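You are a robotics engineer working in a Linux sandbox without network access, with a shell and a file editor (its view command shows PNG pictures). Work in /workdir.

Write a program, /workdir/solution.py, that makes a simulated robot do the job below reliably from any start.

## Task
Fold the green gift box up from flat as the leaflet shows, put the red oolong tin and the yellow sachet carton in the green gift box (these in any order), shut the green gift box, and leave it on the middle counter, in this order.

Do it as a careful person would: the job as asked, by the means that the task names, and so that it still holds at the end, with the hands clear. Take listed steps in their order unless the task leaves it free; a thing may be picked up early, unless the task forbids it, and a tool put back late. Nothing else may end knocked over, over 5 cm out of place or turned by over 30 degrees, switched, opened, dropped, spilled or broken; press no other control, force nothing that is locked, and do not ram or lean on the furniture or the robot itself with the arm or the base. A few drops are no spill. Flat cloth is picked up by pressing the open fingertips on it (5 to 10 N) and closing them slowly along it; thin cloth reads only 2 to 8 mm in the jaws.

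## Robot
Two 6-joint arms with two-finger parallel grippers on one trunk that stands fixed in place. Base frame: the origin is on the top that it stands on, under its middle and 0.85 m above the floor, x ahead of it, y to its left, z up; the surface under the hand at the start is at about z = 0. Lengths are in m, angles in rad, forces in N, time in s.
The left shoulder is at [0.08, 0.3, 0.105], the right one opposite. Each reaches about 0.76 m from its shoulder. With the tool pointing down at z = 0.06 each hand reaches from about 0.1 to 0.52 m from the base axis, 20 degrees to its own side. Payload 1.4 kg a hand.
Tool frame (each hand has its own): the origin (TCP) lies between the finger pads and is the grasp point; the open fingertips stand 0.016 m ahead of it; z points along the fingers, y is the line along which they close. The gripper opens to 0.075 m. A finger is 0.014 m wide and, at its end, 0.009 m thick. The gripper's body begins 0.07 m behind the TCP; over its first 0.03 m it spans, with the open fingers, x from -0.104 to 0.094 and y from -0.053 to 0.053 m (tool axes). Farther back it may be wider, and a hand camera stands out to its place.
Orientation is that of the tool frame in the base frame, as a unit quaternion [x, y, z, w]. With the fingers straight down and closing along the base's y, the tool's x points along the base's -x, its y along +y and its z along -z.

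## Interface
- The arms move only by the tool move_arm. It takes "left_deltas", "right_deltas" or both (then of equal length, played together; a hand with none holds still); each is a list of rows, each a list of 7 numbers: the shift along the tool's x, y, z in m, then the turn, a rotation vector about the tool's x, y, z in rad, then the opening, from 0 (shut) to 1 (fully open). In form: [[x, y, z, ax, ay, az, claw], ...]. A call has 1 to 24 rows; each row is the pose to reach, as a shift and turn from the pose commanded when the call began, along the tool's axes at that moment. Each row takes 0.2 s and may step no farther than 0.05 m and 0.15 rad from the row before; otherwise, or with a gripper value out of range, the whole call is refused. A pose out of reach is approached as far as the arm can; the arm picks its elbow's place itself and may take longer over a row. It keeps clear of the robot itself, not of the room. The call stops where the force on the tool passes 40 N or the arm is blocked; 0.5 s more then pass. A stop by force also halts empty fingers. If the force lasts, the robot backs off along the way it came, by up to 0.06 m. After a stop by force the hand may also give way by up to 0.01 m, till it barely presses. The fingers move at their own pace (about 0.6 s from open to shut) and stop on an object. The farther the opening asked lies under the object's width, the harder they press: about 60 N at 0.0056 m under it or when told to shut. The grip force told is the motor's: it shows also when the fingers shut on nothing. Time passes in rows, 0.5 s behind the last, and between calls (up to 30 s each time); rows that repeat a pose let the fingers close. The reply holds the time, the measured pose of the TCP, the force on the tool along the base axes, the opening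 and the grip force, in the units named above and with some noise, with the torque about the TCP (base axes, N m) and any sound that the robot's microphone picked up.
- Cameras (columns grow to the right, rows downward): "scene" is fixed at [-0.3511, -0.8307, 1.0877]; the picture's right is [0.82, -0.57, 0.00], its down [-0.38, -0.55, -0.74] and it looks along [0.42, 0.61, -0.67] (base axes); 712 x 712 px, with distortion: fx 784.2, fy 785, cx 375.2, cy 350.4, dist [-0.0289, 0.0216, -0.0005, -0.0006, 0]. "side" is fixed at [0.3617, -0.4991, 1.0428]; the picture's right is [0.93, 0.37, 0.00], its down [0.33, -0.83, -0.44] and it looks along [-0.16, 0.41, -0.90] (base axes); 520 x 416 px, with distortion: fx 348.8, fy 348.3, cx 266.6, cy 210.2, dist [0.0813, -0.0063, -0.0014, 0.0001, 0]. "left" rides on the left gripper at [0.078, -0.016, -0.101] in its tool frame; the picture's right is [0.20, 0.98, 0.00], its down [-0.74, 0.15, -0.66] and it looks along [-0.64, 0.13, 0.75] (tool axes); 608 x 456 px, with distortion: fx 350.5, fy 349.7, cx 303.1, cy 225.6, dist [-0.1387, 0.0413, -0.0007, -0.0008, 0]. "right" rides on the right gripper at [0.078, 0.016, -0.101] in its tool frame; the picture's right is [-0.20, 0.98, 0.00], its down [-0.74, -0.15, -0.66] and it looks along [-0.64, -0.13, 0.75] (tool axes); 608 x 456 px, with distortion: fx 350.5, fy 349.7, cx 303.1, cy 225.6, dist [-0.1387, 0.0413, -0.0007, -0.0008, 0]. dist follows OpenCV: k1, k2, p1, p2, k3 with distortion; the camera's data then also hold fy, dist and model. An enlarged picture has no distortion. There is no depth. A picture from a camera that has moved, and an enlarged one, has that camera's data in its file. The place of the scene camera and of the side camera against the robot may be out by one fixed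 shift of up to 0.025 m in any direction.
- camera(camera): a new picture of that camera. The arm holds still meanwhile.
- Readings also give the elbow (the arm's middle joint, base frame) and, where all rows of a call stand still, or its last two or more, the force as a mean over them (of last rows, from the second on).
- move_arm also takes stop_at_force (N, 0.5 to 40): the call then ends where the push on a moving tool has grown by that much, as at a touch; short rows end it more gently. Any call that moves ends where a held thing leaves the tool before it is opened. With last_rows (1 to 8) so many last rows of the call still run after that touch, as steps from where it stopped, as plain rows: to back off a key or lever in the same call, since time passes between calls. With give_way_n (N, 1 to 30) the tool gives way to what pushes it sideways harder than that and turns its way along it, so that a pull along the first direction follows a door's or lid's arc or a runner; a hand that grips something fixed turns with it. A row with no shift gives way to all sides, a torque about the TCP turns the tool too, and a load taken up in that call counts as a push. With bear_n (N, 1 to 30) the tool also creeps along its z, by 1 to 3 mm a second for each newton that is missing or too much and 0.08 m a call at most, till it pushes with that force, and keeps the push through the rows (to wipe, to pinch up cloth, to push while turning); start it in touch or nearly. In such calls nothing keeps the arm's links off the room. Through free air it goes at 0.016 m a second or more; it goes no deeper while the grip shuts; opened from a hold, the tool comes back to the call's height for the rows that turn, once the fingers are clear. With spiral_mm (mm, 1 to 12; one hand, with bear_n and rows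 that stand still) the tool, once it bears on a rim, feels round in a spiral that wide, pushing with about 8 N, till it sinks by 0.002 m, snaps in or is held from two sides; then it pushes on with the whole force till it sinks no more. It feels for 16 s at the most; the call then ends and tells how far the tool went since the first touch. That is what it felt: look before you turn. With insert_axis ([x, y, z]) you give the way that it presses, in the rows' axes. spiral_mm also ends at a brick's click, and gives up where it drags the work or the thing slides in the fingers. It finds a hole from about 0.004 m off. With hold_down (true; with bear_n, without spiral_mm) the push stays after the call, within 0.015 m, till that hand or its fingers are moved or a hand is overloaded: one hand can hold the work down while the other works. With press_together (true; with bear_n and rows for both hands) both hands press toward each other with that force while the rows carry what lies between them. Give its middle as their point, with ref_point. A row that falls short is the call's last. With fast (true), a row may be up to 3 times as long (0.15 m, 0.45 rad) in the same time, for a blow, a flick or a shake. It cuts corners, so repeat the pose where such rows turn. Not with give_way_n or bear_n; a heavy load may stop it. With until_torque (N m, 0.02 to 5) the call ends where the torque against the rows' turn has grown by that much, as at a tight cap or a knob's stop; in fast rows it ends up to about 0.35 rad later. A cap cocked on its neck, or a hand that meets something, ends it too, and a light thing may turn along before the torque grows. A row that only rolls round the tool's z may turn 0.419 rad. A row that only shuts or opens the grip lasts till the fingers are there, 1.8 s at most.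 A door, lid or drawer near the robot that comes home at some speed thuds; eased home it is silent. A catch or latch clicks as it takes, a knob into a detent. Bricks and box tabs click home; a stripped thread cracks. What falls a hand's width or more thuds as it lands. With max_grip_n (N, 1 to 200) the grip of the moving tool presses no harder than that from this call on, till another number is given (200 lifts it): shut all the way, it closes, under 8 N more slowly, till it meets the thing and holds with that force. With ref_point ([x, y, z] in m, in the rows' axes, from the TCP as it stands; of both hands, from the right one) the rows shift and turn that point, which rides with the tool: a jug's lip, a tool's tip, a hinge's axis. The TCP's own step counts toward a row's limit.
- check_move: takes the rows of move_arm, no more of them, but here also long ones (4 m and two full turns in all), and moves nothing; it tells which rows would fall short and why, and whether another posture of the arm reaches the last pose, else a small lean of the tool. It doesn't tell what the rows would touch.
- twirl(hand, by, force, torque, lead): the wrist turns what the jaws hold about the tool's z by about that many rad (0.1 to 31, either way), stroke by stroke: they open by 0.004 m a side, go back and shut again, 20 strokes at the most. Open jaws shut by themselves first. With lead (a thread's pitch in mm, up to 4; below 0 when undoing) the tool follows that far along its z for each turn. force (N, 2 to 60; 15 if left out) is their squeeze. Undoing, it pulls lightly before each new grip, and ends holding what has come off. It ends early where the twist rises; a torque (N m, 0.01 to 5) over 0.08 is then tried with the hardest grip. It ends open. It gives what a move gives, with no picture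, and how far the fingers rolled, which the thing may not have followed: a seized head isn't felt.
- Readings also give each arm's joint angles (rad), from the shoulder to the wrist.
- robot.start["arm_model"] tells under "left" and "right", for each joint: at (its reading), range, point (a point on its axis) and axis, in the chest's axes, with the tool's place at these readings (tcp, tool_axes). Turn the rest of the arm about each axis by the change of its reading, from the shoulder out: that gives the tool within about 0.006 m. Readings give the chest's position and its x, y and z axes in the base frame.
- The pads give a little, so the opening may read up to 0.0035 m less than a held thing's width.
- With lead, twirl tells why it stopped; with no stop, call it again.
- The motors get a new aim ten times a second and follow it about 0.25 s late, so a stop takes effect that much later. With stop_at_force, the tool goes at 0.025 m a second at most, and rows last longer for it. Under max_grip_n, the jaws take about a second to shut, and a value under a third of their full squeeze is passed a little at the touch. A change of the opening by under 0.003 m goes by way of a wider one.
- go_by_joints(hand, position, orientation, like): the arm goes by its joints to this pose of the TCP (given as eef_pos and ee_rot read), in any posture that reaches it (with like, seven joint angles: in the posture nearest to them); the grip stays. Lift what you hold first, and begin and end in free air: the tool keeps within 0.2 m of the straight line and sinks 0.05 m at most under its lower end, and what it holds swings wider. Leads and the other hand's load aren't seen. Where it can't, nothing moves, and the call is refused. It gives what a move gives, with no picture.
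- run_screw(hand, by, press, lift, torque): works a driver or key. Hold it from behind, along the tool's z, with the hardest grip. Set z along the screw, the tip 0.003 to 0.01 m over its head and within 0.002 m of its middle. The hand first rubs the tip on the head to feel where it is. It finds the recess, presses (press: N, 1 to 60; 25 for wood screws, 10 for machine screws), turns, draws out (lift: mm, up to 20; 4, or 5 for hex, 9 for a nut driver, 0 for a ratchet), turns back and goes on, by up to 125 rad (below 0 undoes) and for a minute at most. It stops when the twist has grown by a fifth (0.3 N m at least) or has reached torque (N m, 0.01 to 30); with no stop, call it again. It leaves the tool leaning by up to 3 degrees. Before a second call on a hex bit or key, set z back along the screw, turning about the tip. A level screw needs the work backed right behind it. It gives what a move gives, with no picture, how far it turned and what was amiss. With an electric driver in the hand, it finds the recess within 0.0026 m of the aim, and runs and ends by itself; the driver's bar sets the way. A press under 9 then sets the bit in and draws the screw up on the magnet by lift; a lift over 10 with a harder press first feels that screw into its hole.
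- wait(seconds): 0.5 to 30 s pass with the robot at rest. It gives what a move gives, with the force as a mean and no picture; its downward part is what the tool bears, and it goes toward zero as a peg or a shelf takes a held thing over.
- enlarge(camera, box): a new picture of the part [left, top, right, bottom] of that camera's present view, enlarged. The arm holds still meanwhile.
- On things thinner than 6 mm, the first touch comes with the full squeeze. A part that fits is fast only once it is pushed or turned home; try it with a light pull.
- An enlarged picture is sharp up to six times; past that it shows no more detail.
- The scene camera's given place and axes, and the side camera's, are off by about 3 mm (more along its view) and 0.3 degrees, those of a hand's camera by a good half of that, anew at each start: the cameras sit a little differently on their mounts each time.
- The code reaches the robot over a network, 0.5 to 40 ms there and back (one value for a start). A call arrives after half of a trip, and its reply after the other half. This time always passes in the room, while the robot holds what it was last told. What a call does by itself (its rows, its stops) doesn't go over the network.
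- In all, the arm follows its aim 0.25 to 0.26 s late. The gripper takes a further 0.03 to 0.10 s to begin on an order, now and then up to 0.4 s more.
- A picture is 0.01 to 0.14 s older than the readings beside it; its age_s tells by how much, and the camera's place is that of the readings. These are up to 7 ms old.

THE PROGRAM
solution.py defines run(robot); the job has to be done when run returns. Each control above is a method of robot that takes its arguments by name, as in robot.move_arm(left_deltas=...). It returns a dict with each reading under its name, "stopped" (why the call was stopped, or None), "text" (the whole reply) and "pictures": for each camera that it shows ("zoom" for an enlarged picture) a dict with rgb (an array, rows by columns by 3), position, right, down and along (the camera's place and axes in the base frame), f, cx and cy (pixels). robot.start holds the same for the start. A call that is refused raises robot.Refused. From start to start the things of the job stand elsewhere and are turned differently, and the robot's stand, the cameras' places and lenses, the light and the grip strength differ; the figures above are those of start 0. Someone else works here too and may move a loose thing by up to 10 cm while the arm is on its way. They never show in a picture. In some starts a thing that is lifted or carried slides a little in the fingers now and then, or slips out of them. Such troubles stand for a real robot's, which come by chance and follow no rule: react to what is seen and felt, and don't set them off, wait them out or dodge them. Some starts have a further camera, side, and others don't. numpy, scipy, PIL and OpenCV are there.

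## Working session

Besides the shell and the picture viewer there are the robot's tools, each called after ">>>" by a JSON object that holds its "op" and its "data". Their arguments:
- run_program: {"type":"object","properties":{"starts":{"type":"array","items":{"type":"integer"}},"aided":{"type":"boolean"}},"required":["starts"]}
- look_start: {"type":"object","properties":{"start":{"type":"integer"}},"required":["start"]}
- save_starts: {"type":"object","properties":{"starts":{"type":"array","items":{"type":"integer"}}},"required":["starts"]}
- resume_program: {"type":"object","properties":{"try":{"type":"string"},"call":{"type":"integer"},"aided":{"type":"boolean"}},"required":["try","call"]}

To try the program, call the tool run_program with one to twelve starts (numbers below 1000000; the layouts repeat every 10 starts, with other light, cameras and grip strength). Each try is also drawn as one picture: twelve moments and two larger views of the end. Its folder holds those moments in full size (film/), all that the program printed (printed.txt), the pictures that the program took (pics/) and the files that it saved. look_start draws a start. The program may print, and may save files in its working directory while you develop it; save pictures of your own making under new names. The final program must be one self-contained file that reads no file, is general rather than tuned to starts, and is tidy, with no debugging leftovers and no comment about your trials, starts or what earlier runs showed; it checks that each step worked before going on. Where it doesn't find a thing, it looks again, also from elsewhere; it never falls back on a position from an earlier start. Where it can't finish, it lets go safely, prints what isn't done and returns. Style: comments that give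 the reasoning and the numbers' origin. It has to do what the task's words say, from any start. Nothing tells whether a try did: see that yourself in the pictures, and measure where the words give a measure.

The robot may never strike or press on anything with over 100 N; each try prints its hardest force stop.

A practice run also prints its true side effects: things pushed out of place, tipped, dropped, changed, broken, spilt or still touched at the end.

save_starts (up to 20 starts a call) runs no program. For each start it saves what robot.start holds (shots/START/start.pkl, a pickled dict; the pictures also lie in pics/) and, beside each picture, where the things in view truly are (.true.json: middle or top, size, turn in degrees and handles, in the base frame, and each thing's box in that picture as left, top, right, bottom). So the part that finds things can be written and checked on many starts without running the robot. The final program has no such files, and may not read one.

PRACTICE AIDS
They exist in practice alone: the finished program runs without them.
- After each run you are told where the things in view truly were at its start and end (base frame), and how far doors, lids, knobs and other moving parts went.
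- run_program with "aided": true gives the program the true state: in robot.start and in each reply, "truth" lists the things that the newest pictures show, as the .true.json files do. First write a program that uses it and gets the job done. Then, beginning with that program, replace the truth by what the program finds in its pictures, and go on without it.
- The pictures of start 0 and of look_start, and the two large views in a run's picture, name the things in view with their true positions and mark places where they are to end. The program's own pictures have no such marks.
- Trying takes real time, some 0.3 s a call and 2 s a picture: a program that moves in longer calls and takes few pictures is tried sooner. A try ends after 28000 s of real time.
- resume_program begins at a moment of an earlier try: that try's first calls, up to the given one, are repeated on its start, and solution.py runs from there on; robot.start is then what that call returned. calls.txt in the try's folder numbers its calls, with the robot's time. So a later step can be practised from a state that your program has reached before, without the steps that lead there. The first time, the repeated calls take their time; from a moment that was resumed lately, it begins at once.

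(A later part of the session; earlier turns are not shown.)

```bash
cd /workdir; sed -n 1,300p dev/prim.py
```

```text
def begin(robot):
    d = Dev(robot); B, _ = d.box(); d.keep['start'] = n = {41: 3, 29: 5, 69: 9}[round(B[1, 3])]
    d.keep['cal'] = pickle.load(open('/workdir/dev/cal.pkl', 'rb'))[n]; return d
def corner(R, w, *dirs):
    "tip corner (tool frame) farthest along the sum of dirs"
    C = np.array([[x, y * (w / 2 + 8), 16] for x in (-7, 7) for y in (-1, 1)]); return C[np.argmax(C @ R.T @ sum(dirs))]
def watch(d, p=(150, 0, 30), size=330):
    d.zoom(apply(d.box()[0], p), size); print('   ', d.angles())
def tips(d, h, B=None): return apply(inv(d.box()[0] if B is None else B) @ true(d, h), TIP)
def rep(d, t, *hs):
    print(d.n, t, *['%s %s e%s r%s F%s w%.0f' % (h[0], tips(d, h), (apply(true(d, h), TIP) - apply(d.keep['aim'][h], TIP)).round(), np.degrees(rv(true(d, h)[:3, :3] @ d.keep['aim'][h][:3, :3].T)).round(), np.round(d.last[h + '_wrist_force']), d.width(h)) for h in hs], d.angles())
def touches(d, Ts, force=8):
    "how much higher than T the surface is felt"
    move(d, step=3, **{h: [up(3) @ T, up(-5) @ T] for h, T in Ts.items()}); out = {}
    for h, T in Ts.items():
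        F = d.last[h + '_wrist_force'][2]; out[h] = apply(true(d, h), TIP)[2] - apply(T, TIP)[2] + .03 * max(F, 0); print(d.n, 'touch', h, '%.1f F%.0f' % (out[h], F))
    return out
def pull(d, to):
    B = d.box()[0]; U = B[:3, 0]; R = tool(lean(U, 9), -U); T = {}
    for h, s in zip(SIDES, (1, -1)):
        T[h] = at(apply(B, [59, s * 142, 0]), R, [7, 0, 16]); travel(d, h, up(15) @ T[h], 0)
    dz = touches(d, T); G = {h: at([52, s * 136, 0], B[:3, :3].T @ R, [7, 0, 16]) for h, s in zip(SIDES, (1, -1))}
    move(d, step=8, rad=.03, hold=2, **{h: [(up(dz[h]) @ T[h], None, NIL), up(dz[h]) @ B @ G[h], up(dz[h]) @ to @ G[h]] for h in SIDES})
    A = {h: true(d, h) for h in SIDES}; move(d, **{h: [pose([3, 0, 3]) @ A[h], pose([3, 0, 50]) @ A[h]] for h in SIDES}); watch(d)
def hold(d, h, p, R, force=25, claw=0):
    "press the fingertips on the card at point p"
    T = at(p, R); T = up(p[2] - apply(T, corner(R, 75 * claw, -Z))[2]) @ T
    travel(d, h, up(12) @ T, claw); dz = touches(d, {h: T})[h]
    move(d, **{h: [(up(dz) @ T, None, -force * Z)]}); rep(d, 'hold', h)
def leave(d, h, off=(0, 0, 40), claw=None):
    T = true(d, h); move(d, **{h: [(T, claw, NIL), pose(off) @ T]})
END = dict(front=61.1, tuck=53.9, innerL=58.5, innerR=58.5)
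def bent(n, th): return {n: th / 2, 'top' + n[-1]: th / 2} if n[:5] == 'inner' else {n: th}
def total(a, n): return a[n] + a.get('top' + n[-1], 0) if n[:5] == 'inner' else a[n]
def arc(n, along, R, drop, th):
    "shut jaws touching panel n (parent flat) from outside at fold angle th (box frame)"
    c, ax, out = HINGE[n]; T = fold(np.eye(4), bent(n, th))[n]; p = apply(T, c + ax * along + out * END[n] - 1.5 * Z)
    return at(p - drop * (Z if th < 90 else T[:3, :3] @ out), R, [0, -8 * np.sign(R[:, 1] @ out), 16])
def lift(d, h, n, along, R, ths, N=7, wait=0, rest=None):
    "raise the free edge of panel n, whose parent lies flat, with the back of the shut jaws"
    B, a = d.box(); c, ax, out = HINGE[n]; t0 = total(a, n); dz = 0; O = B[:3, :3] @ out
    z0 = apply(arc(n, along, R(t0), 0, t0), TIP)[2]; drop = np.clip(z0 - 2, 0, 13)
    def P(th, o=0, z=0): return up(dz + z) @ B @ pose(out * o) @ arc(n, along, R(th), drop, th)
    def F(th): return -O * np.interp(th, [45, 90, 150], [N, 3, 1.5]) + Z * np.interp(th, [90, 150], [0, -3])
    travel(d, h, P(t0, 8, 18 + drop), 0); B = seen(d, h)
    if drop < 4: dz = touches(d, {h: P(t0, 5, .4)})[h] + .4
    move(d, step=3, **{h: [(P(t0, 5), None, NIL), P(t0, 0), (P(t0), None, F(0))]}); rep(d, 'pre', h)
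    move(d, step=1, **{h: [P(t0, 0, 2)]}); t0 += 2
    for th in ths:
        move(d, step=4 if t0 < 45 else 8, **{h: [(P(t), None, F(t)) for t in np.linspace(t0, th, 6)[1:]]}); d.look(h); rep(d, th, h); t0 = th
    if wait: d.call('wait', seconds=wait)
    t0 = max(.55 * (th - 13), 5) if rest is None else rest
    move(d, step=8, **{h: [(P(th - 10), None, F(th) / 2)] + [(P(t, 2), None, NIL) for t in np.linspace(th - 15, t0, 5)] + [P(t0, 10), P(t0, 10, 30)]}); d.look(h); rep(d, 'rest', h)
def earpinch(n, be, r=38, v=98):
    s = 1 if n[-1] == 'L' else -1; t = 1 if n[0] == 'b' else -1; b = np.radians(be)
    return at([t * (51.4 + r), s * v, 1.5], tool(-np.array([t * np.sin(b), s * np.cos(b), 0]), np.array([-t, s, 0.])))
def run(robot):
    import traceback
    d = resume(robot, *FROM) if FROM else begin(robot)
    try: job(d)
    except Exception as e: print('FAILED', repr(e), [(f.name, f.lineno) for f in traceback.extract_tb(e.__traceback__)])
    finally: d.save()
def sweep(d, h, P, ths, F=None, n=5, look=(30, 0, 70), size=380, name=''):
    for a, b in zip(ths, ths[1:]):
        move(d, step=12, **{h: [(P(t), None, NIL if F is None else F(t)) for t in np.linspace(a, b, n + 1)[1:]]}); d.zoom(apply(d.box()[0], look), size); rep(d, name + str(b), h)
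def wingpush(B, th, off=0):
    k = np.interp(th, [60, 110], [0, 1]); R = B[:3, :3] @ ori(270, np.interp(th, [40, 100, 150], [45, 38, 15]), 180)
    return at(apply(fold(B, dict(back=th))['lid'], [170, 122.5 - 20 * k, -off]), R, [7, 0, 16 - 25 * (1 - k)])
SPAN = dict(front=[('front', 0, 61.1)], back=[('back', 0, 61.1), ('lid', 0, 99.6), ('tuck', 0, 53.9)])
for _k in 'LR': SPAN['outer' + _k] = [('outer' + _k, 0, 61), ('top' + _k, 0, 6.7), ('inner' + _k, 0, 58.5)]
def behind(ang, n, along, R, z):
    "shut jaws, tip at height z, touching the chain that begins with panel n from outside (box frame)"
    T = fold(np.eye(4), ang); c, ax, out = HINGE[n]
    P = np.concatenate([apply(T[m], (HINGE[m][0] - 1.5 * Z) + np.linspace(a, b, 60)[:, None] * out) for m, a, b in SPAN[n]])
    tip = c + ax * along; tip[2] = z; N = R[:, 1] * np.sign(R[:, 1] @ out); Q = P + ax * along - tip; s = 0
    for _ in range(4):
        b = -(Q - s * out) @ R[:, 2]; ok = Q[:, 2] > -8 * abs(N[2])
        s = np.max((Q[ok] @ N + np.interp(b[ok], [27, 72], [8, 22])) / (N @ out))
    return at(tip + s * out, R)
def push(d, h, n, along, R, radius, ths, rest=84, F=1.5):
    B, a = d.box(); t0 = a[n]; c, ax, out = HINGE[n]; O = B[:3, :3] @ out
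    def P(th): return B @ behind({**a, n: th}, n, along, R(th), 1.5 + radius(th) * np.sin(np.radians(th)) - 1.5 * np.cos(np.radians(th)))
    def f(th): return F * (-O * np.sin(np.radians(th)) + Z * np.cos(np.radians(th)))
    travel(d, h, pose(O * 12) @ P(t0), 0); sweep(d, h, P, [t0, *ths], f)
    d.call('wait', seconds=6)
    move(d, step=12, **{h: [(P(t), None, NIL) for t in np.linspace(ths[-1], rest, 8)[1:]] + [pose(O * 10) @ P(rest)]}); watch(d, (0, 0, 70), 400)
def against(ang, n, p, R, w=0, side=-1):
    "fingertip at blank point p of panel n, backed off along the normal till the fingers just touch that face (box frame)"
    T = fold(np.eye(4), ang)[n]; H = at(apply(T, [*p, 0 if side < 0 else CARD]), R); F = FINGER[:, :3] + [0, w / 2, 0]; r = np.r_[FINGER[:, 3], FINGER[:, 3]]
    L = apply(inv(T) @ H, np.r_[F, F * [1, -1, 1]]); e = FAR[NAMES.index(n)][np.clip(L[:, 1] + 310, 0, 619).astype(int), np.clip(L[:, 0] + 200, 0, 559).astype(int)]
    depth = (L[:, 2] if side < 0 else CARD - L[:, 2]) + np.sqrt(np.maximum(r * r - e * e, 0))
    return pose(side * T[:3, 2] * np.max(depth[e < r], initial=0)) @ H
def earpoint(n, r=36, z=22): return (1 if n[0] == 'b' else -1) * (51.4 + z), (1 if n[-1] == 'L' else -1) * (80 + r)
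def mirror(s, az, t, cam): return ori(s * az, t, s * cam)
def drag(d, h, to, v=35):
    B, a = d.box(); s = 1 if h == 'left' else -1
    G = at(apply(fold(np.eye(4), a)['front'], [-51.4 - 36, s * v, 1.5]), ori(0, 0, s * 90))
    travel(d, h, up(35) @ B @ G, .4); move(d, step=12, **{h: [B @ G]}); move(d, hold=4, **{h: [(B @ G, 0)]})
    move(d, step=12, rad=.04, hold=2, **{h: [(to @ G, None, -2 * Z)]}); rep(d, 'dragged', h)
    move(d, **{h: [(to @ G, .4, NIL), to @ G, to @ G, up(40) @ to @ G]}); watch(d, (0, 0, 70), 400)
EARS = dict(b=[(300, 48, 180), (315, 48, 180), (330, 48, 180), (345, 48, 180), (345, 48, 180)], f=[(260, 36, 90), (270, 36, 90), (270, 36, 90), (270, 46, 90), (270, 48, 90)])
def ear(d, n, top=148, wait=5):
    s = 1 if n[-1] == 'L' else -1; h = SIDES[s < 0]; B, a = d.box(); K = np.array(EARS[n[0]])
    def P(th): return B @ against({**a, n: th, 'back': 80, 'front': 83}, n, earpoint(n), mirror(s, *[np.interp(th, [0, 45, 90, 120, 150], k) for k in K.T]))
    def F(th): return 2 * fold(B, {**a, n: th})[n][:3, 2]
    travel(d, h, pose(-5 * F(a[n])) @ P(a[n]), 0)
    for x, y in ((a[n], 90), (90, top)):
        move(d, step=10, **{h: [(P(t), None, F(t)) for t in np.linspace(x, y, 7)]}); d.look(h); rep(d, n + str(y), h)
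    d.call('wait', seconds=wait)
    move(d, step=12, **{h: [(P(t), None, NIL) for t in np.linspace(top, 75, 6)] + [pose([0, 40 * s, 30]) @ P(75)]}); watch(d, (0, 0, 50), 380)
def holder(d, h, v=40):
    s = 1 if h == 'left' else -1; B = d.box()[0]; hold(d, h, apply(B, [0, s * v, 3]), B[:3, :3] @ mirror(-s, 75, 22, 270), force=27)
def park(d, h): travel(d, h, at([250, 270 if h == 'left' else -270, 120], ori(0, 0, 180)))
def flaphold(d, h):
    s = 1 if h == 'left' else -1; B = d.box()[0]; hold(d, h, apply(B, [0, s * 112, 3]), B[:3, :3] @ mirror(-s, 75, 30, 270), force=22)
def wallgrip(s, a, v=48, t=25): return at(apply(fold(np.eye(4), a)['front'], [-51.4 - 38, s * v, 1.5]), turn(Y, 0) @ mirror(-s, 90, t, 270))
def wallhold(d, h, force=10):
    s = 1 if h == 'left' else -1; B, a = d.box(); G = B @ wallgrip(s, a)
    travel(d, h, G @ pose([0, 0, -35]), .35); move(d, step=12, **{h: [G]}); move(d, hold=4, **{h: [(G, 0)]}); move(d, **{h: [(G, None, -force * Z)]}); rep(d, 'wall', h)
def letgo(d, h, claw=.35, back=45):
    A = d.keep['aim'][h]; move(d, **{h: [(A, None, NIL), (A, claw), A, A, A @ pose([0, 0, -back])]})
def earpoint(n, r=40, z=11): return (1 if n[0] == 'b' else -1) * (51.4 + z), (1 if n[-1] == 'L' else -1) * (80 + r)
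EARS = dict(b=[(295, 48, 180), (310, 48, 180), (325, 48, 180), (340, 48, 180), (345, 48, 180)], f=[(275, 40, 100), (275, 40, 100), (270, 40, 90), (270, 42, 90), (265, 42, 90)])
def ear(d, n, top=142, wait=5):
    s = 1 if n[-1] == 'L' else -1; h = SIDES[s < 0]; B, a = d.box(); K = np.array(EARS[n[0]])
    def P(th): return B @ against({**a, n: th, 'back': 80, 'front': 83}, n, earpoint(n), mirror(s, *[np.interp(th, [0, 45, 90, 120, 150], k) for k in K.T]))
    def F(th): return 1.5 * fold(B, {**a, n: th})[n][:3, 2]
    travel(d, h, pose(-7 * F(a[n]) + 6 * Z) @ P(a[n]), 0)
    for x, y in ((a[n], 30), (30, 60), (60, 90), (90, top)):
        move(d, step=10, **{h: [(P(t), None, F(t)) for t in np.linspace(x, y, 4)]}); d.look(h); rep(d, n + str(y), h)
    d.call('wait', seconds=wait)
    move(d, step=12, **{h: [(P(t), None, NIL) for t in np.linspace(top, 75, 6)] + [pose([0, 40 * s, 30]) @ P(75)]}); watch(d, (0, 0, 50), 380)
def park(d, h): travel(d, h, at([230, 250 if h == 'left' else -250, 90], ori(0, 0, 150 if h == 'left' else 210)))
EARS['b'][3:] = [(330, 48, 170), (330, 48, 165)]
def wallhold(d, h, to, force=10):
    s = 1 if h == 'left' else -1; B, a = d.box(); G = B @ wallgrip(s, a, 48, 28)
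    travel(d, h, G @ pose([0, 0, -35]), .35); move(d, step=12, **{h: [G]}); move(d, hold=4, **{h: [(G, 0)]})
    G = to @ inv(B) @ G; move(d, step=12, rad=.04, hold=1, **{h: [(G, None, -2 * Z), (G, None, -force * Z)]}); rep(d, 'wall', h); watch(d, (0, 0, 50), 380)
def wallgrip(s, a, v=48, t=28, th=81):
    c, ax, _ = HINGE['front']; return about(c, ax, th - 90) @ at([-51.4, s * v, 39], mirror(-s, 90, t, 270))
def shift(d, h, to, force=10):
    G = to @ inv(d.box()[0]) @ true(d, h); G[2, 3] = d.keep['aim'][h][2, 3]
    move(d, step=12, rad=.04, hold=1, **{h: [(G, None, -2 * Z), (G, None, -force * Z)]}); rep(d, 'shift', h)
def reach(d, h, T, off, claw=None):
    "by way of a pose that stands off, the last bit slowly"
    travel(d, h, pose(off) @ T, claw); move(d, step=6, **{h: [pose(off) @ T, T]})
def ear(d, n, top=128, wait=5):
    s = 1 if n[-1] == 'L' else -1; h = SIDES[s < 0]; B, a = d.box(); K = np.array(EARS[n[0]])
    def P(th): return B @ against({**a, n: th, 'back': 80, 'front': 83}, n, earpoint(n), mirror(s, *[np.interp(th, [0, 45, 90, 120, 150], k) for k in K.T]))
    def F(th): return 1.5 * fold(B, {**a, n: th})[n][:3, 2]
    reach(d, h, pose(-6 * F(a[n]) + 3 * Z) @ P(a[n]), [0, 10 * s, 18], 0)
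    for x, y in ((a[n], 60), (60, top)):
        move(d, step=10, **{h: [(P(t), None, F(t)) for t in np.linspace(x, y, 7)]}); d.look(h); rep(d, n + str(y), h)
    d.call('wait', seconds=wait)
    move(d, step=12, **{h: [(P(t), None, NIL) for t in np.linspace(top, 75, 6)] + [pose([0, 40 * s, 30]) @ P(75)]}); watch(d, (0, 0, 50), 380)
def RI(s): return lambda th: turn(Y, -np.interp(th, [45, 100], [0, 24])) @ tool(lean(-s * Y, np.interp(th, [45, 90, 144, 180], [-3, 0, 12, 8])), -X)
def RO(s): return lambda th: turn(Y, -np.interp(th, [0, 20, 50], [12, 22, 30])) @ tool(lean(-s * Y, np.interp(th, [45, 90], [-3, 15])), -X)
def jaw(s, p, tilt, w, fwd=30):
    "outer finger's pad edge at p"
    R = turn(X, -s * tilt) @ ori(0, fwd, 180); return at(p, R, [0, s * w / 2, 16])
def straddle(s, th, tilt, w, depth, u=-3):
    c, ax, out = HINGE['outer' + 'LR'[s < 0]]
    return jaw(s, apply(about(c, ax, th), [u, s * (83.3 + 61 - depth), 0]), tilt, w), w / 75
def floorhold(d, h):
    s = 1 if h == 'left' else -1; B = d.box()[0]; hold(d, h, apply(B, [0, s * 42, 3]), B[:3, :3] @ mirror(-s, 80, 23, 270), force=27)
def crease(d, s):
    k = 'LR'[s < 0]; h = SIDES[s < 0]
    lift(d, h, 'inner' + k, -25 * s, RI(s), (45,), N=8)
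    lift(d, h, 'inner' + k, -25 * s, RI(s), (45, 90, 140, 178), N=6, wait=4, rest=95)
    END['outer' + k] = 66.3; lift(d, h, 'outer' + k, -15 * s, RO(s), (20, 45), N=8)
    END['outer' + k] = 62.5; lift(d, h, 'outer' + k, -15 * s, RO(s), (45, 85), N=6); watch(d, (0, 0, 50), 380)
def roll(d, s, free):
    k = 'LR'[s < 0]; h = SIDES[s < 0]; B, a = d.box()
    def W(*x, F=0): T, c = straddle(s, *x); return B @ T, c, -s * F * B[:3, 1]
    t0 = a['outer' + k] - 10; T, c, _ = W(t0, 48, 54, -18); reach(d, h, T, [0, 8 * s, 8], c); move(d, step=8, **{h: [W(t0, 48, 54, 12)]}); rep(d, 'in', h)
    for ws in ([W(t, 45, 52, 14, F=2) for t in (55, 65, 75)], [W(90, 45, 52, 16, F=2)], [W(90, 20, 48, 20, F=2)], None, [W(90, 0, 42, 25, F=1)], [W(90, 0, 33, 30), W(90, 0, 25, 34)], [W(90, 0, 15, 38)], [(W(90, 0, 10, 38)[0], 0)]):
        if ws is None: free(); continue
        move(d, step=6, hold=2, **{h: ws}); d.look(h); rep(d, 'roll', h)
    watch(d, (0, 0, 50), 380)
EARS = dict(b=[(308, 45, 220), (308, 45, 218), (305, 45, 218), (300, 46, 222), (300, 46, 225)], f=[(325, 35, 205), (320, 35, 220), (310, 35, 225), (300, 35, 232), (290, 35, 235)])
def floorhold(d, h):
    s = 1 if h == 'left' else -1; B = d.box()[0]; hold(d, h, apply(B, [-3, s * 50, 3]), B[:3, :3] @ mirror(-s, 80, 36, 280), force=28)
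def sideway(d, s, a):
    "pose of the shut jaws on the inner wall, r from its crease, for outer wall angle th, top ph and inner ps"
    k = 'LR'[s < 0]
    def P(th, ph, ps, r):
        R = mirror(s, np.interp(th, [0, 30, 90], [265, 290, 310]), np.interp(th, [0, 30], [38, 32]), 180)
        A = {'outer' + k: th, 'top' + k: ph, 'inner' + k: ps}
        return against(A, 'inner' + k, (-3, s * (151 + r)), R), fold(np.eye(4), A)['inner' + k][:3, 2]
    return P
def roll2(d, s, free):
    k = 'LR'[s < 0]; h = SIDES[s < 0]; B, a = d.box()
    def W(*x, F=0): T, c = straddle(s, *x); return B @ T, c, -s * F * B[:3, 1]
    t0 = a['outer' + k] - 10; T, c, _ = W(t0, 48, 54, -18); reach(d, h, T, [0, 8 * s, 8], c); move(d, step=8, **{h: [W(t0, 48, 54, 12)]}); rep(d, 'in', h)
    move(d, step=6, hold=1, **{h: [W(t, 45, 52, 14, F=2) for t in (55, 65, 75)] + [W(90, 45, 48, 16, F=1), W(90, 35, 38, 14, F=1)]}); d.look(h); rep(d, 'up', h)
    move(d, step=6, hold=2, **{h: [W(90, 20, 36, 24)]}); d.look(h); rep(d, 'w36', h)
    free()
    for x in ((8, 30, 32), (0, 20, 38), (0, 12, 42), (0, 8, 46)):
        move(d, step=6, hold=3, **{h: [W(90, *x)]}); d.look(h); rep(d, 'roll g%.0f' % d.last[h + '_finger_force'], h)
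    G = W(90, 0, 9, 46)[0]
    move(d, hold=5, **{h: [(G, .3)]}); rep(d, 'loose', h)
    move(d, hold=1, **{h: [(up(60) @ G, .6)]}); d.call('wait', seconds=3); d.look(h); rep(d, 'away', h); watch(d, (0, 0, 50), 380)
def against(ang, n, p, R, w=0, side=-1, anchor=TIP):
    "fingertip at blank point p of panel n, backed off along the normal till the fingers just touch that face (box frame)"
    T = fold(np.eye(4), ang)[n]; H = at(apply(T, [*p, 0 if side < 0 else CARD]), R, anchor); F = FINGER[:, :3] + [0, w / 2, 0]; r = np.r_[FINGER[:, 3], FINGER[:, 3]]
    L = apply(inv(T) @ H, np.r_[F, F * [1, -1, 1]]); e = FAR[NAMES.index(n)][np.clip(L[:, 1] + 310, 0, 619).astype(int), np.clip(L[:, 0] + 200, 0, 559).astype(int)]
    depth = (L[:, 2] if side < 0 else CARD - L[:, 2]) + np.sqrt(np.maximum(r * r - e * e, 0))
    return pose(side * T[:3, 2] * np.max(depth[e < r], initial=0)) @ H
def over(s, th, ps, r, tilt, fwd, u, w=42):
    k = 'LR'[s < 0]; A = {'outer' + k: th, 'top' + k: 10, 'inner' + k: ps}; R = turn(X, -s * tilt) @ ori(0, fwd, 180)
    return against(A, 'inner' + k, (u, s * (151 + r)), R, w, anchor=[0, -s * (w / 2 + 4), 16]), fold(np.eye(4), A)['inner' + k][:3, 2]
OVER = [(0, 62, 36, 3, 12, -20), (0, 68, 28, 6, 14, -20), (10, 68, 28, 7, 17, -17), (25, 68, 28, 9, 22, -13), (45, 68, 28, 12, 28, -8), (65, 68, 28, 16, 30, -3), (88, 68, 29, 22, 30, 0), (90, 82, 30, 25, 32, 2)]
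def side(d, s, free):
    k = 'LR'[s < 0]; h = SIDES[s < 0]; n = 'inner' + k; B, a = d.box(); w = 42; O = s * B[:3, 1]; t0 = total(a, n)
    def R(th): return turn(Y, -np.interp(th, [30, 65], [0, 12])) @ tool(lean(-s * Y, -3), -X)
    drop = np.clip(apply(arc(n, -25 * s, R(t0), 0, t0), TIP)[2] - 2, 0, 13)
    def P(th, o=0, z=0): return up(z) @ B @ pose([0, s * o, 0]) @ arc(n, -25 * s, R(th), drop, th) @ pose([0, s * w / 2, 0])
    travel(d, h, P(t0, 8, 18 + drop), w / 75)
    move(d, step=3, **{h: [P(t0, 5), P(t0), (P(t0), None, -5 * O)]}); rep(d, 'pre', h)
    move(d, step=5, **{h: [(P(t), None, -np.interp(t, [25, 50], [5, 1.5]) * O) for t in np.linspace(t0, 55, 6)[1:]]}); d.look(h); rep(d, 'p2', h)
    def V(x): T, m = over(s, *x); return B @ T, None, 1.2 * B[:3, :3] @ m
    for xs in (OVER[:2], OVER[2:4], OVER[4:6], OVER[6:]):
        move(d, step=7, **{h: [V(x) for x in xs]}); d.look(h); rep(d, 'over', h)
    def W(tilt, w, depth, u, fwd, F=0):
        return B @ jaw(s, [u, s * 84.8, 62.5 - depth], tilt, w, fwd), w / 75, -F * Z
    move(d, step=6, hold=1, **{h: [W(22, 36, 20, 8, 33)]}); rep(d, 'w36', h)
    free()
    for x in ((10, 30, 28, 18, 36), (0, 24, 34, 26, 38), (0, 24, 40, 28, 38), (0, 24, 45, 28, 38), (0, 24, 50, 28, 38), (0, 24, 54, 28, 38)):
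        move(d, step=5, hold=2, **{h: [W(*x)]}); rep(d, 'down g%.0f' % d.last[h + '_finger_force'], h)
        if d.last[h + '_wrist_force'][2] > 22: break
    d.look(h); z = x[2]
    for w, dz in ((18, 2), (13, 4), (9, 6), (5, 6)):
        move(d, step=3, hold=3, **{h: [W(0, w, z + dz, 28, 38)]}); d.look(h); rep(d, 'shut g%.0f' % d.last[h + '_finger_force'], h)
    G = W(0, 9, z, 28, 38)[0]
    move(d, hold=4, **{h: [(G, .3)]}); rep(d, 'loose', h)
    move(d, hold=1, **{h: [(pose([-15, 0, 65]) @ G, .4)]}); d.call('wait', seconds=3); d.look(h); rep(d, 'away', h); watch(d, (0, 0, 50), 380)
def over(s, th, ph, ps, r, tilt, fwd, u, w):
    k = 'LR'[s < 0]; A = {'outer' + k: th, 'top' + k: ph, 'inner' + k: ps}; R = turn(X, -s * tilt) @ ori(0, fwd, 180)
    return against(A, 'inner' + k, (u, s * (151 + r)), R, w, anchor=[0, -s * (w / 2 + 4), 16]), w / 75, fold(np.eye(4), A)['inner' + k][:3, 2]
OVER = [(10, 7, 52, 33, 36, 3, -3, 0), (25, 8, 58, 30, 32, 10, -3, 0), (45, 8, 62, 28, 28, 22, 6, 30), (65, 8, 64, 28, 25, 32, 15, 42), (88, 9, 68, 29, 24, 36, 22, 42), (90, 10, 82, 30, 25, 38, 24, 42)]
def side(d, s, free):
    k = 'LR'[s < 0]; h = SIDES[s < 0]; n = 'inner' + k; B, a = d.box()
    def V(x): T, c, m = over(s, *x); return B @ T, c, 1.2 * B[:3, :3] @ m
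    x0 = (0, a['top' + k], a[n], 36, 38, -3, -3, 0); reach(d, h, pose([0, 5 * s, 1]) @ V(x0)[0], [0, 15 * s, 25], 0); rep(d, 'under', h)
    for xs in ([x0] + OVER[:2], OVER[2:4], OVER[4:]):
        move(d, step=7, **{h: [V(x) for x in xs]}); d.look(h); rep(d, 'over', h)
    def W(tilt, w, depth, u, fwd, F=0):
        return d.box()[0] @ jaw(s, [u, s * 84.8, 62.5 - depth], tilt, w, fwd), w / 75, -F * Z
    def go(*x, hold=2):
        for _ in range(3):
            if 'left the tool' not in (move(d, step=5, hold=hold, **{h: [W(*x)]})['stopped'] or ''): break
        rep(d, '%s g%.0f' % (x, d.last[h + '_finger_force']), h)
    go(22, 36, 18, 24, 38); free()
    for x in ((10, 32, 26, 28, 44), (0, 26, 34, 30, 50), (0, 24, 42, 30, 50, 8), (0, 24, 45, 30, 50, 18), (0, 24, 47, 30, 50, 27)): go(*x)
    d.look(h); watch(d, (0, 80, 50), 200)
    for w in (18, 13, 9, 5): go(0, w, 48, 30, 50, 27, hold=3)
    d.look(h); d.call('wait', seconds=3); go(0, 30, 48, 30, 50, 20); go(0, 45, 38, 30, 50); G = W(20, 60, 10, 10, 40)[0]
    move(d, step=10, hold=1, **{h: [(G, .8), (pose([-5, 0, 30]) @ G, .8)]}); d.call('wait', seconds=3); d.look(h); rep(d, 'away', h); watch(d, (0, 0, 50), 380)
def again(d, **kw):
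    for _ in range(6):
        r = move(d, **kw)
        if 'left the tool' not in (r['stopped'] or ''): break
        kw.update({h: kw[h][-1:] for h in SIDES if h in kw})
    return r
def held(s, th, x, tilt, fwd=12, u=-4):
    "shut jaws, tip x along the tool's axis short of the top crease"
    c, ax, _ = HINGE['outer' + 'LR'[s < 0]]; R = turn(X, -s * tilt) @ ori(0, fwd, 180)
    return at(apply(about(c, ax, th), [u, s * 144.3, 1.5]) - x * turn(X, -s * tilt) @ -Z, R)
def topfold(d, s, TH=80):
    k = 'LR'[s < 0]; h = SIDES[s < 0]; n = 'inner' + k; B, a = d.box(); O = s * B[:3, 1]; t0 = total(a, n)
    def end(th): return apply(fold(np.eye(4), {n: th - min(th / 4, 11), 'top' + k: min(th / 4, 11)})[n], [-22, s * 209.5, 0])
    drop = np.clip(end(t0)[2] - 2.5, 0, 13)
    def P(th, o=0, z=0, F=0):
        p = end(th) + [0, s * o, z - drop]; w = np.clip(abs(p[1]) - 136, 18, 75)
        return B @ jaw(s, p, 3, w, np.interp(th, [35, 88], [0, 12])), w / 75, -F * O
    T, c, _ = P(t0, 7); reach(d, h, T, [0, 0, 22], c); move(d, step=3, **{h: [P(t0), P(t0, F=5)]}); rep(d, 'pre', h)
    move(d, step=5, **{h: [P(t, F=np.interp(t, [25, 60, 88], [5, 2.5, 1])) for t in np.linspace(t0, 88, 9)[1:]]}); d.look(h); rep(d, 'p2', h)
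    G = B @ at([-10, s * 151, 33], ori(0, 12, 180)); move(d, step=6, **{h: [(G, .2, NIL)]}); again(d, hold=3, **{h: [(G, 0)]}); rep(d, 'pinch', h)
    def U(th):
        T = held(s, th, 0, (90 - TH) * th / TH, u=-10 + 6 * th / TH); o = turn(X, s * th) @ [0, s * 6.7, 0]
        return B @ pose(o - 31 * turn(X, -s * (90 - TH) * th / TH) @ -Z) @ T
    again(d, step=7, hold=2, **{h: [(U(t), None, 1.5 * B[:3, :3] @ turn(X, s * t) @ Z) for t in np.linspace(0, TH, 9)[1:]]}); d.look(h); rep(d, 'up', h)
    G = B @ held(s, TH, -1, 90 - TH, 20)
    move(d, step=6, **{h: [(U(TH), 10 / 75), U(TH), G]}); rep(d, 'deep', h); again(d, hold=4, **{h: [(G, 0, NIL)]}); d.look(h); rep(d, 'pinch2', h)
    def V(th, F=0): return B @ held(s, th, 0, np.interp(th, [8, 30, TH], [-12, -3, 90 - TH]), 20), None, -F * B[:3, :3] @ turn(X, s * th) @ Z
    for ts in ((70, 60, 50), (40, 30), (20, 8)):
        again(d, step=6, hold=1, **{h: [V(t, 2.5) for t in ts]}); d.look(h); rep(d, 'fold%d' % ts[-1], h)
    d.call('wait', seconds=5)
    again(d, step=8, **{h: [V(t) for t in (20, 30, 40, 50)]}); G = V(50)[0]
    move(d, step=8, **{h: [(G, .1), (pose([0, -15 * s, 10]) @ G, .6), (pose([0, -25 * s, 65]) @ G, .9)]}); d.look(h); rep(d, 'rest', h); watch(d, (0, 80, 50), 250)
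def roll3(d, s, free):
    k = 'LR'[s < 0]; h = SIDES[s < 0]; B, a = d.box()
    def W(*x, F=0): T, c = straddle(s, *x); return B @ T, c, -s * F * B[:3, 1]
    t0 = a['outer' + k] - 10; T, c, _ = W(t0, 46, 75, -18); reach(d, h, T, [0, 8 * s, 8], c); move(d, step=8, **{h: [W(t0, 46, 75, 12)]}); rep(d, 'in', h)
    move(d, step=8, hold=1, **{h: [W(t, 46, 75, 11, F=2) for t in (35, 50, 65, 75, 90)]}); d.look(h); rep(d, 'up', h)
    again(d, step=6, hold=2, **{h: [W(90, 46, 46, 10, F=1), W(90, 35, 38, 12, F=1)]}); d.look(h); rep(d, 'w38', h)
    again(d, step=6, hold=2, **{h: [W(90, 20, 36, 24)]}); d.look(h); rep(d, 'w36', h)
    free()
    for x in ((8, 30, 30), (0, 22, 34), (0, 14, 36), (0, 9, 38), (0, 3, 38)):
        again(d, step=6, hold=3, **{h: [W(90, *x)]}); d.look(h); rep(d, 'roll g%.0f' % d.last[h + '_finger_force'], h)
```

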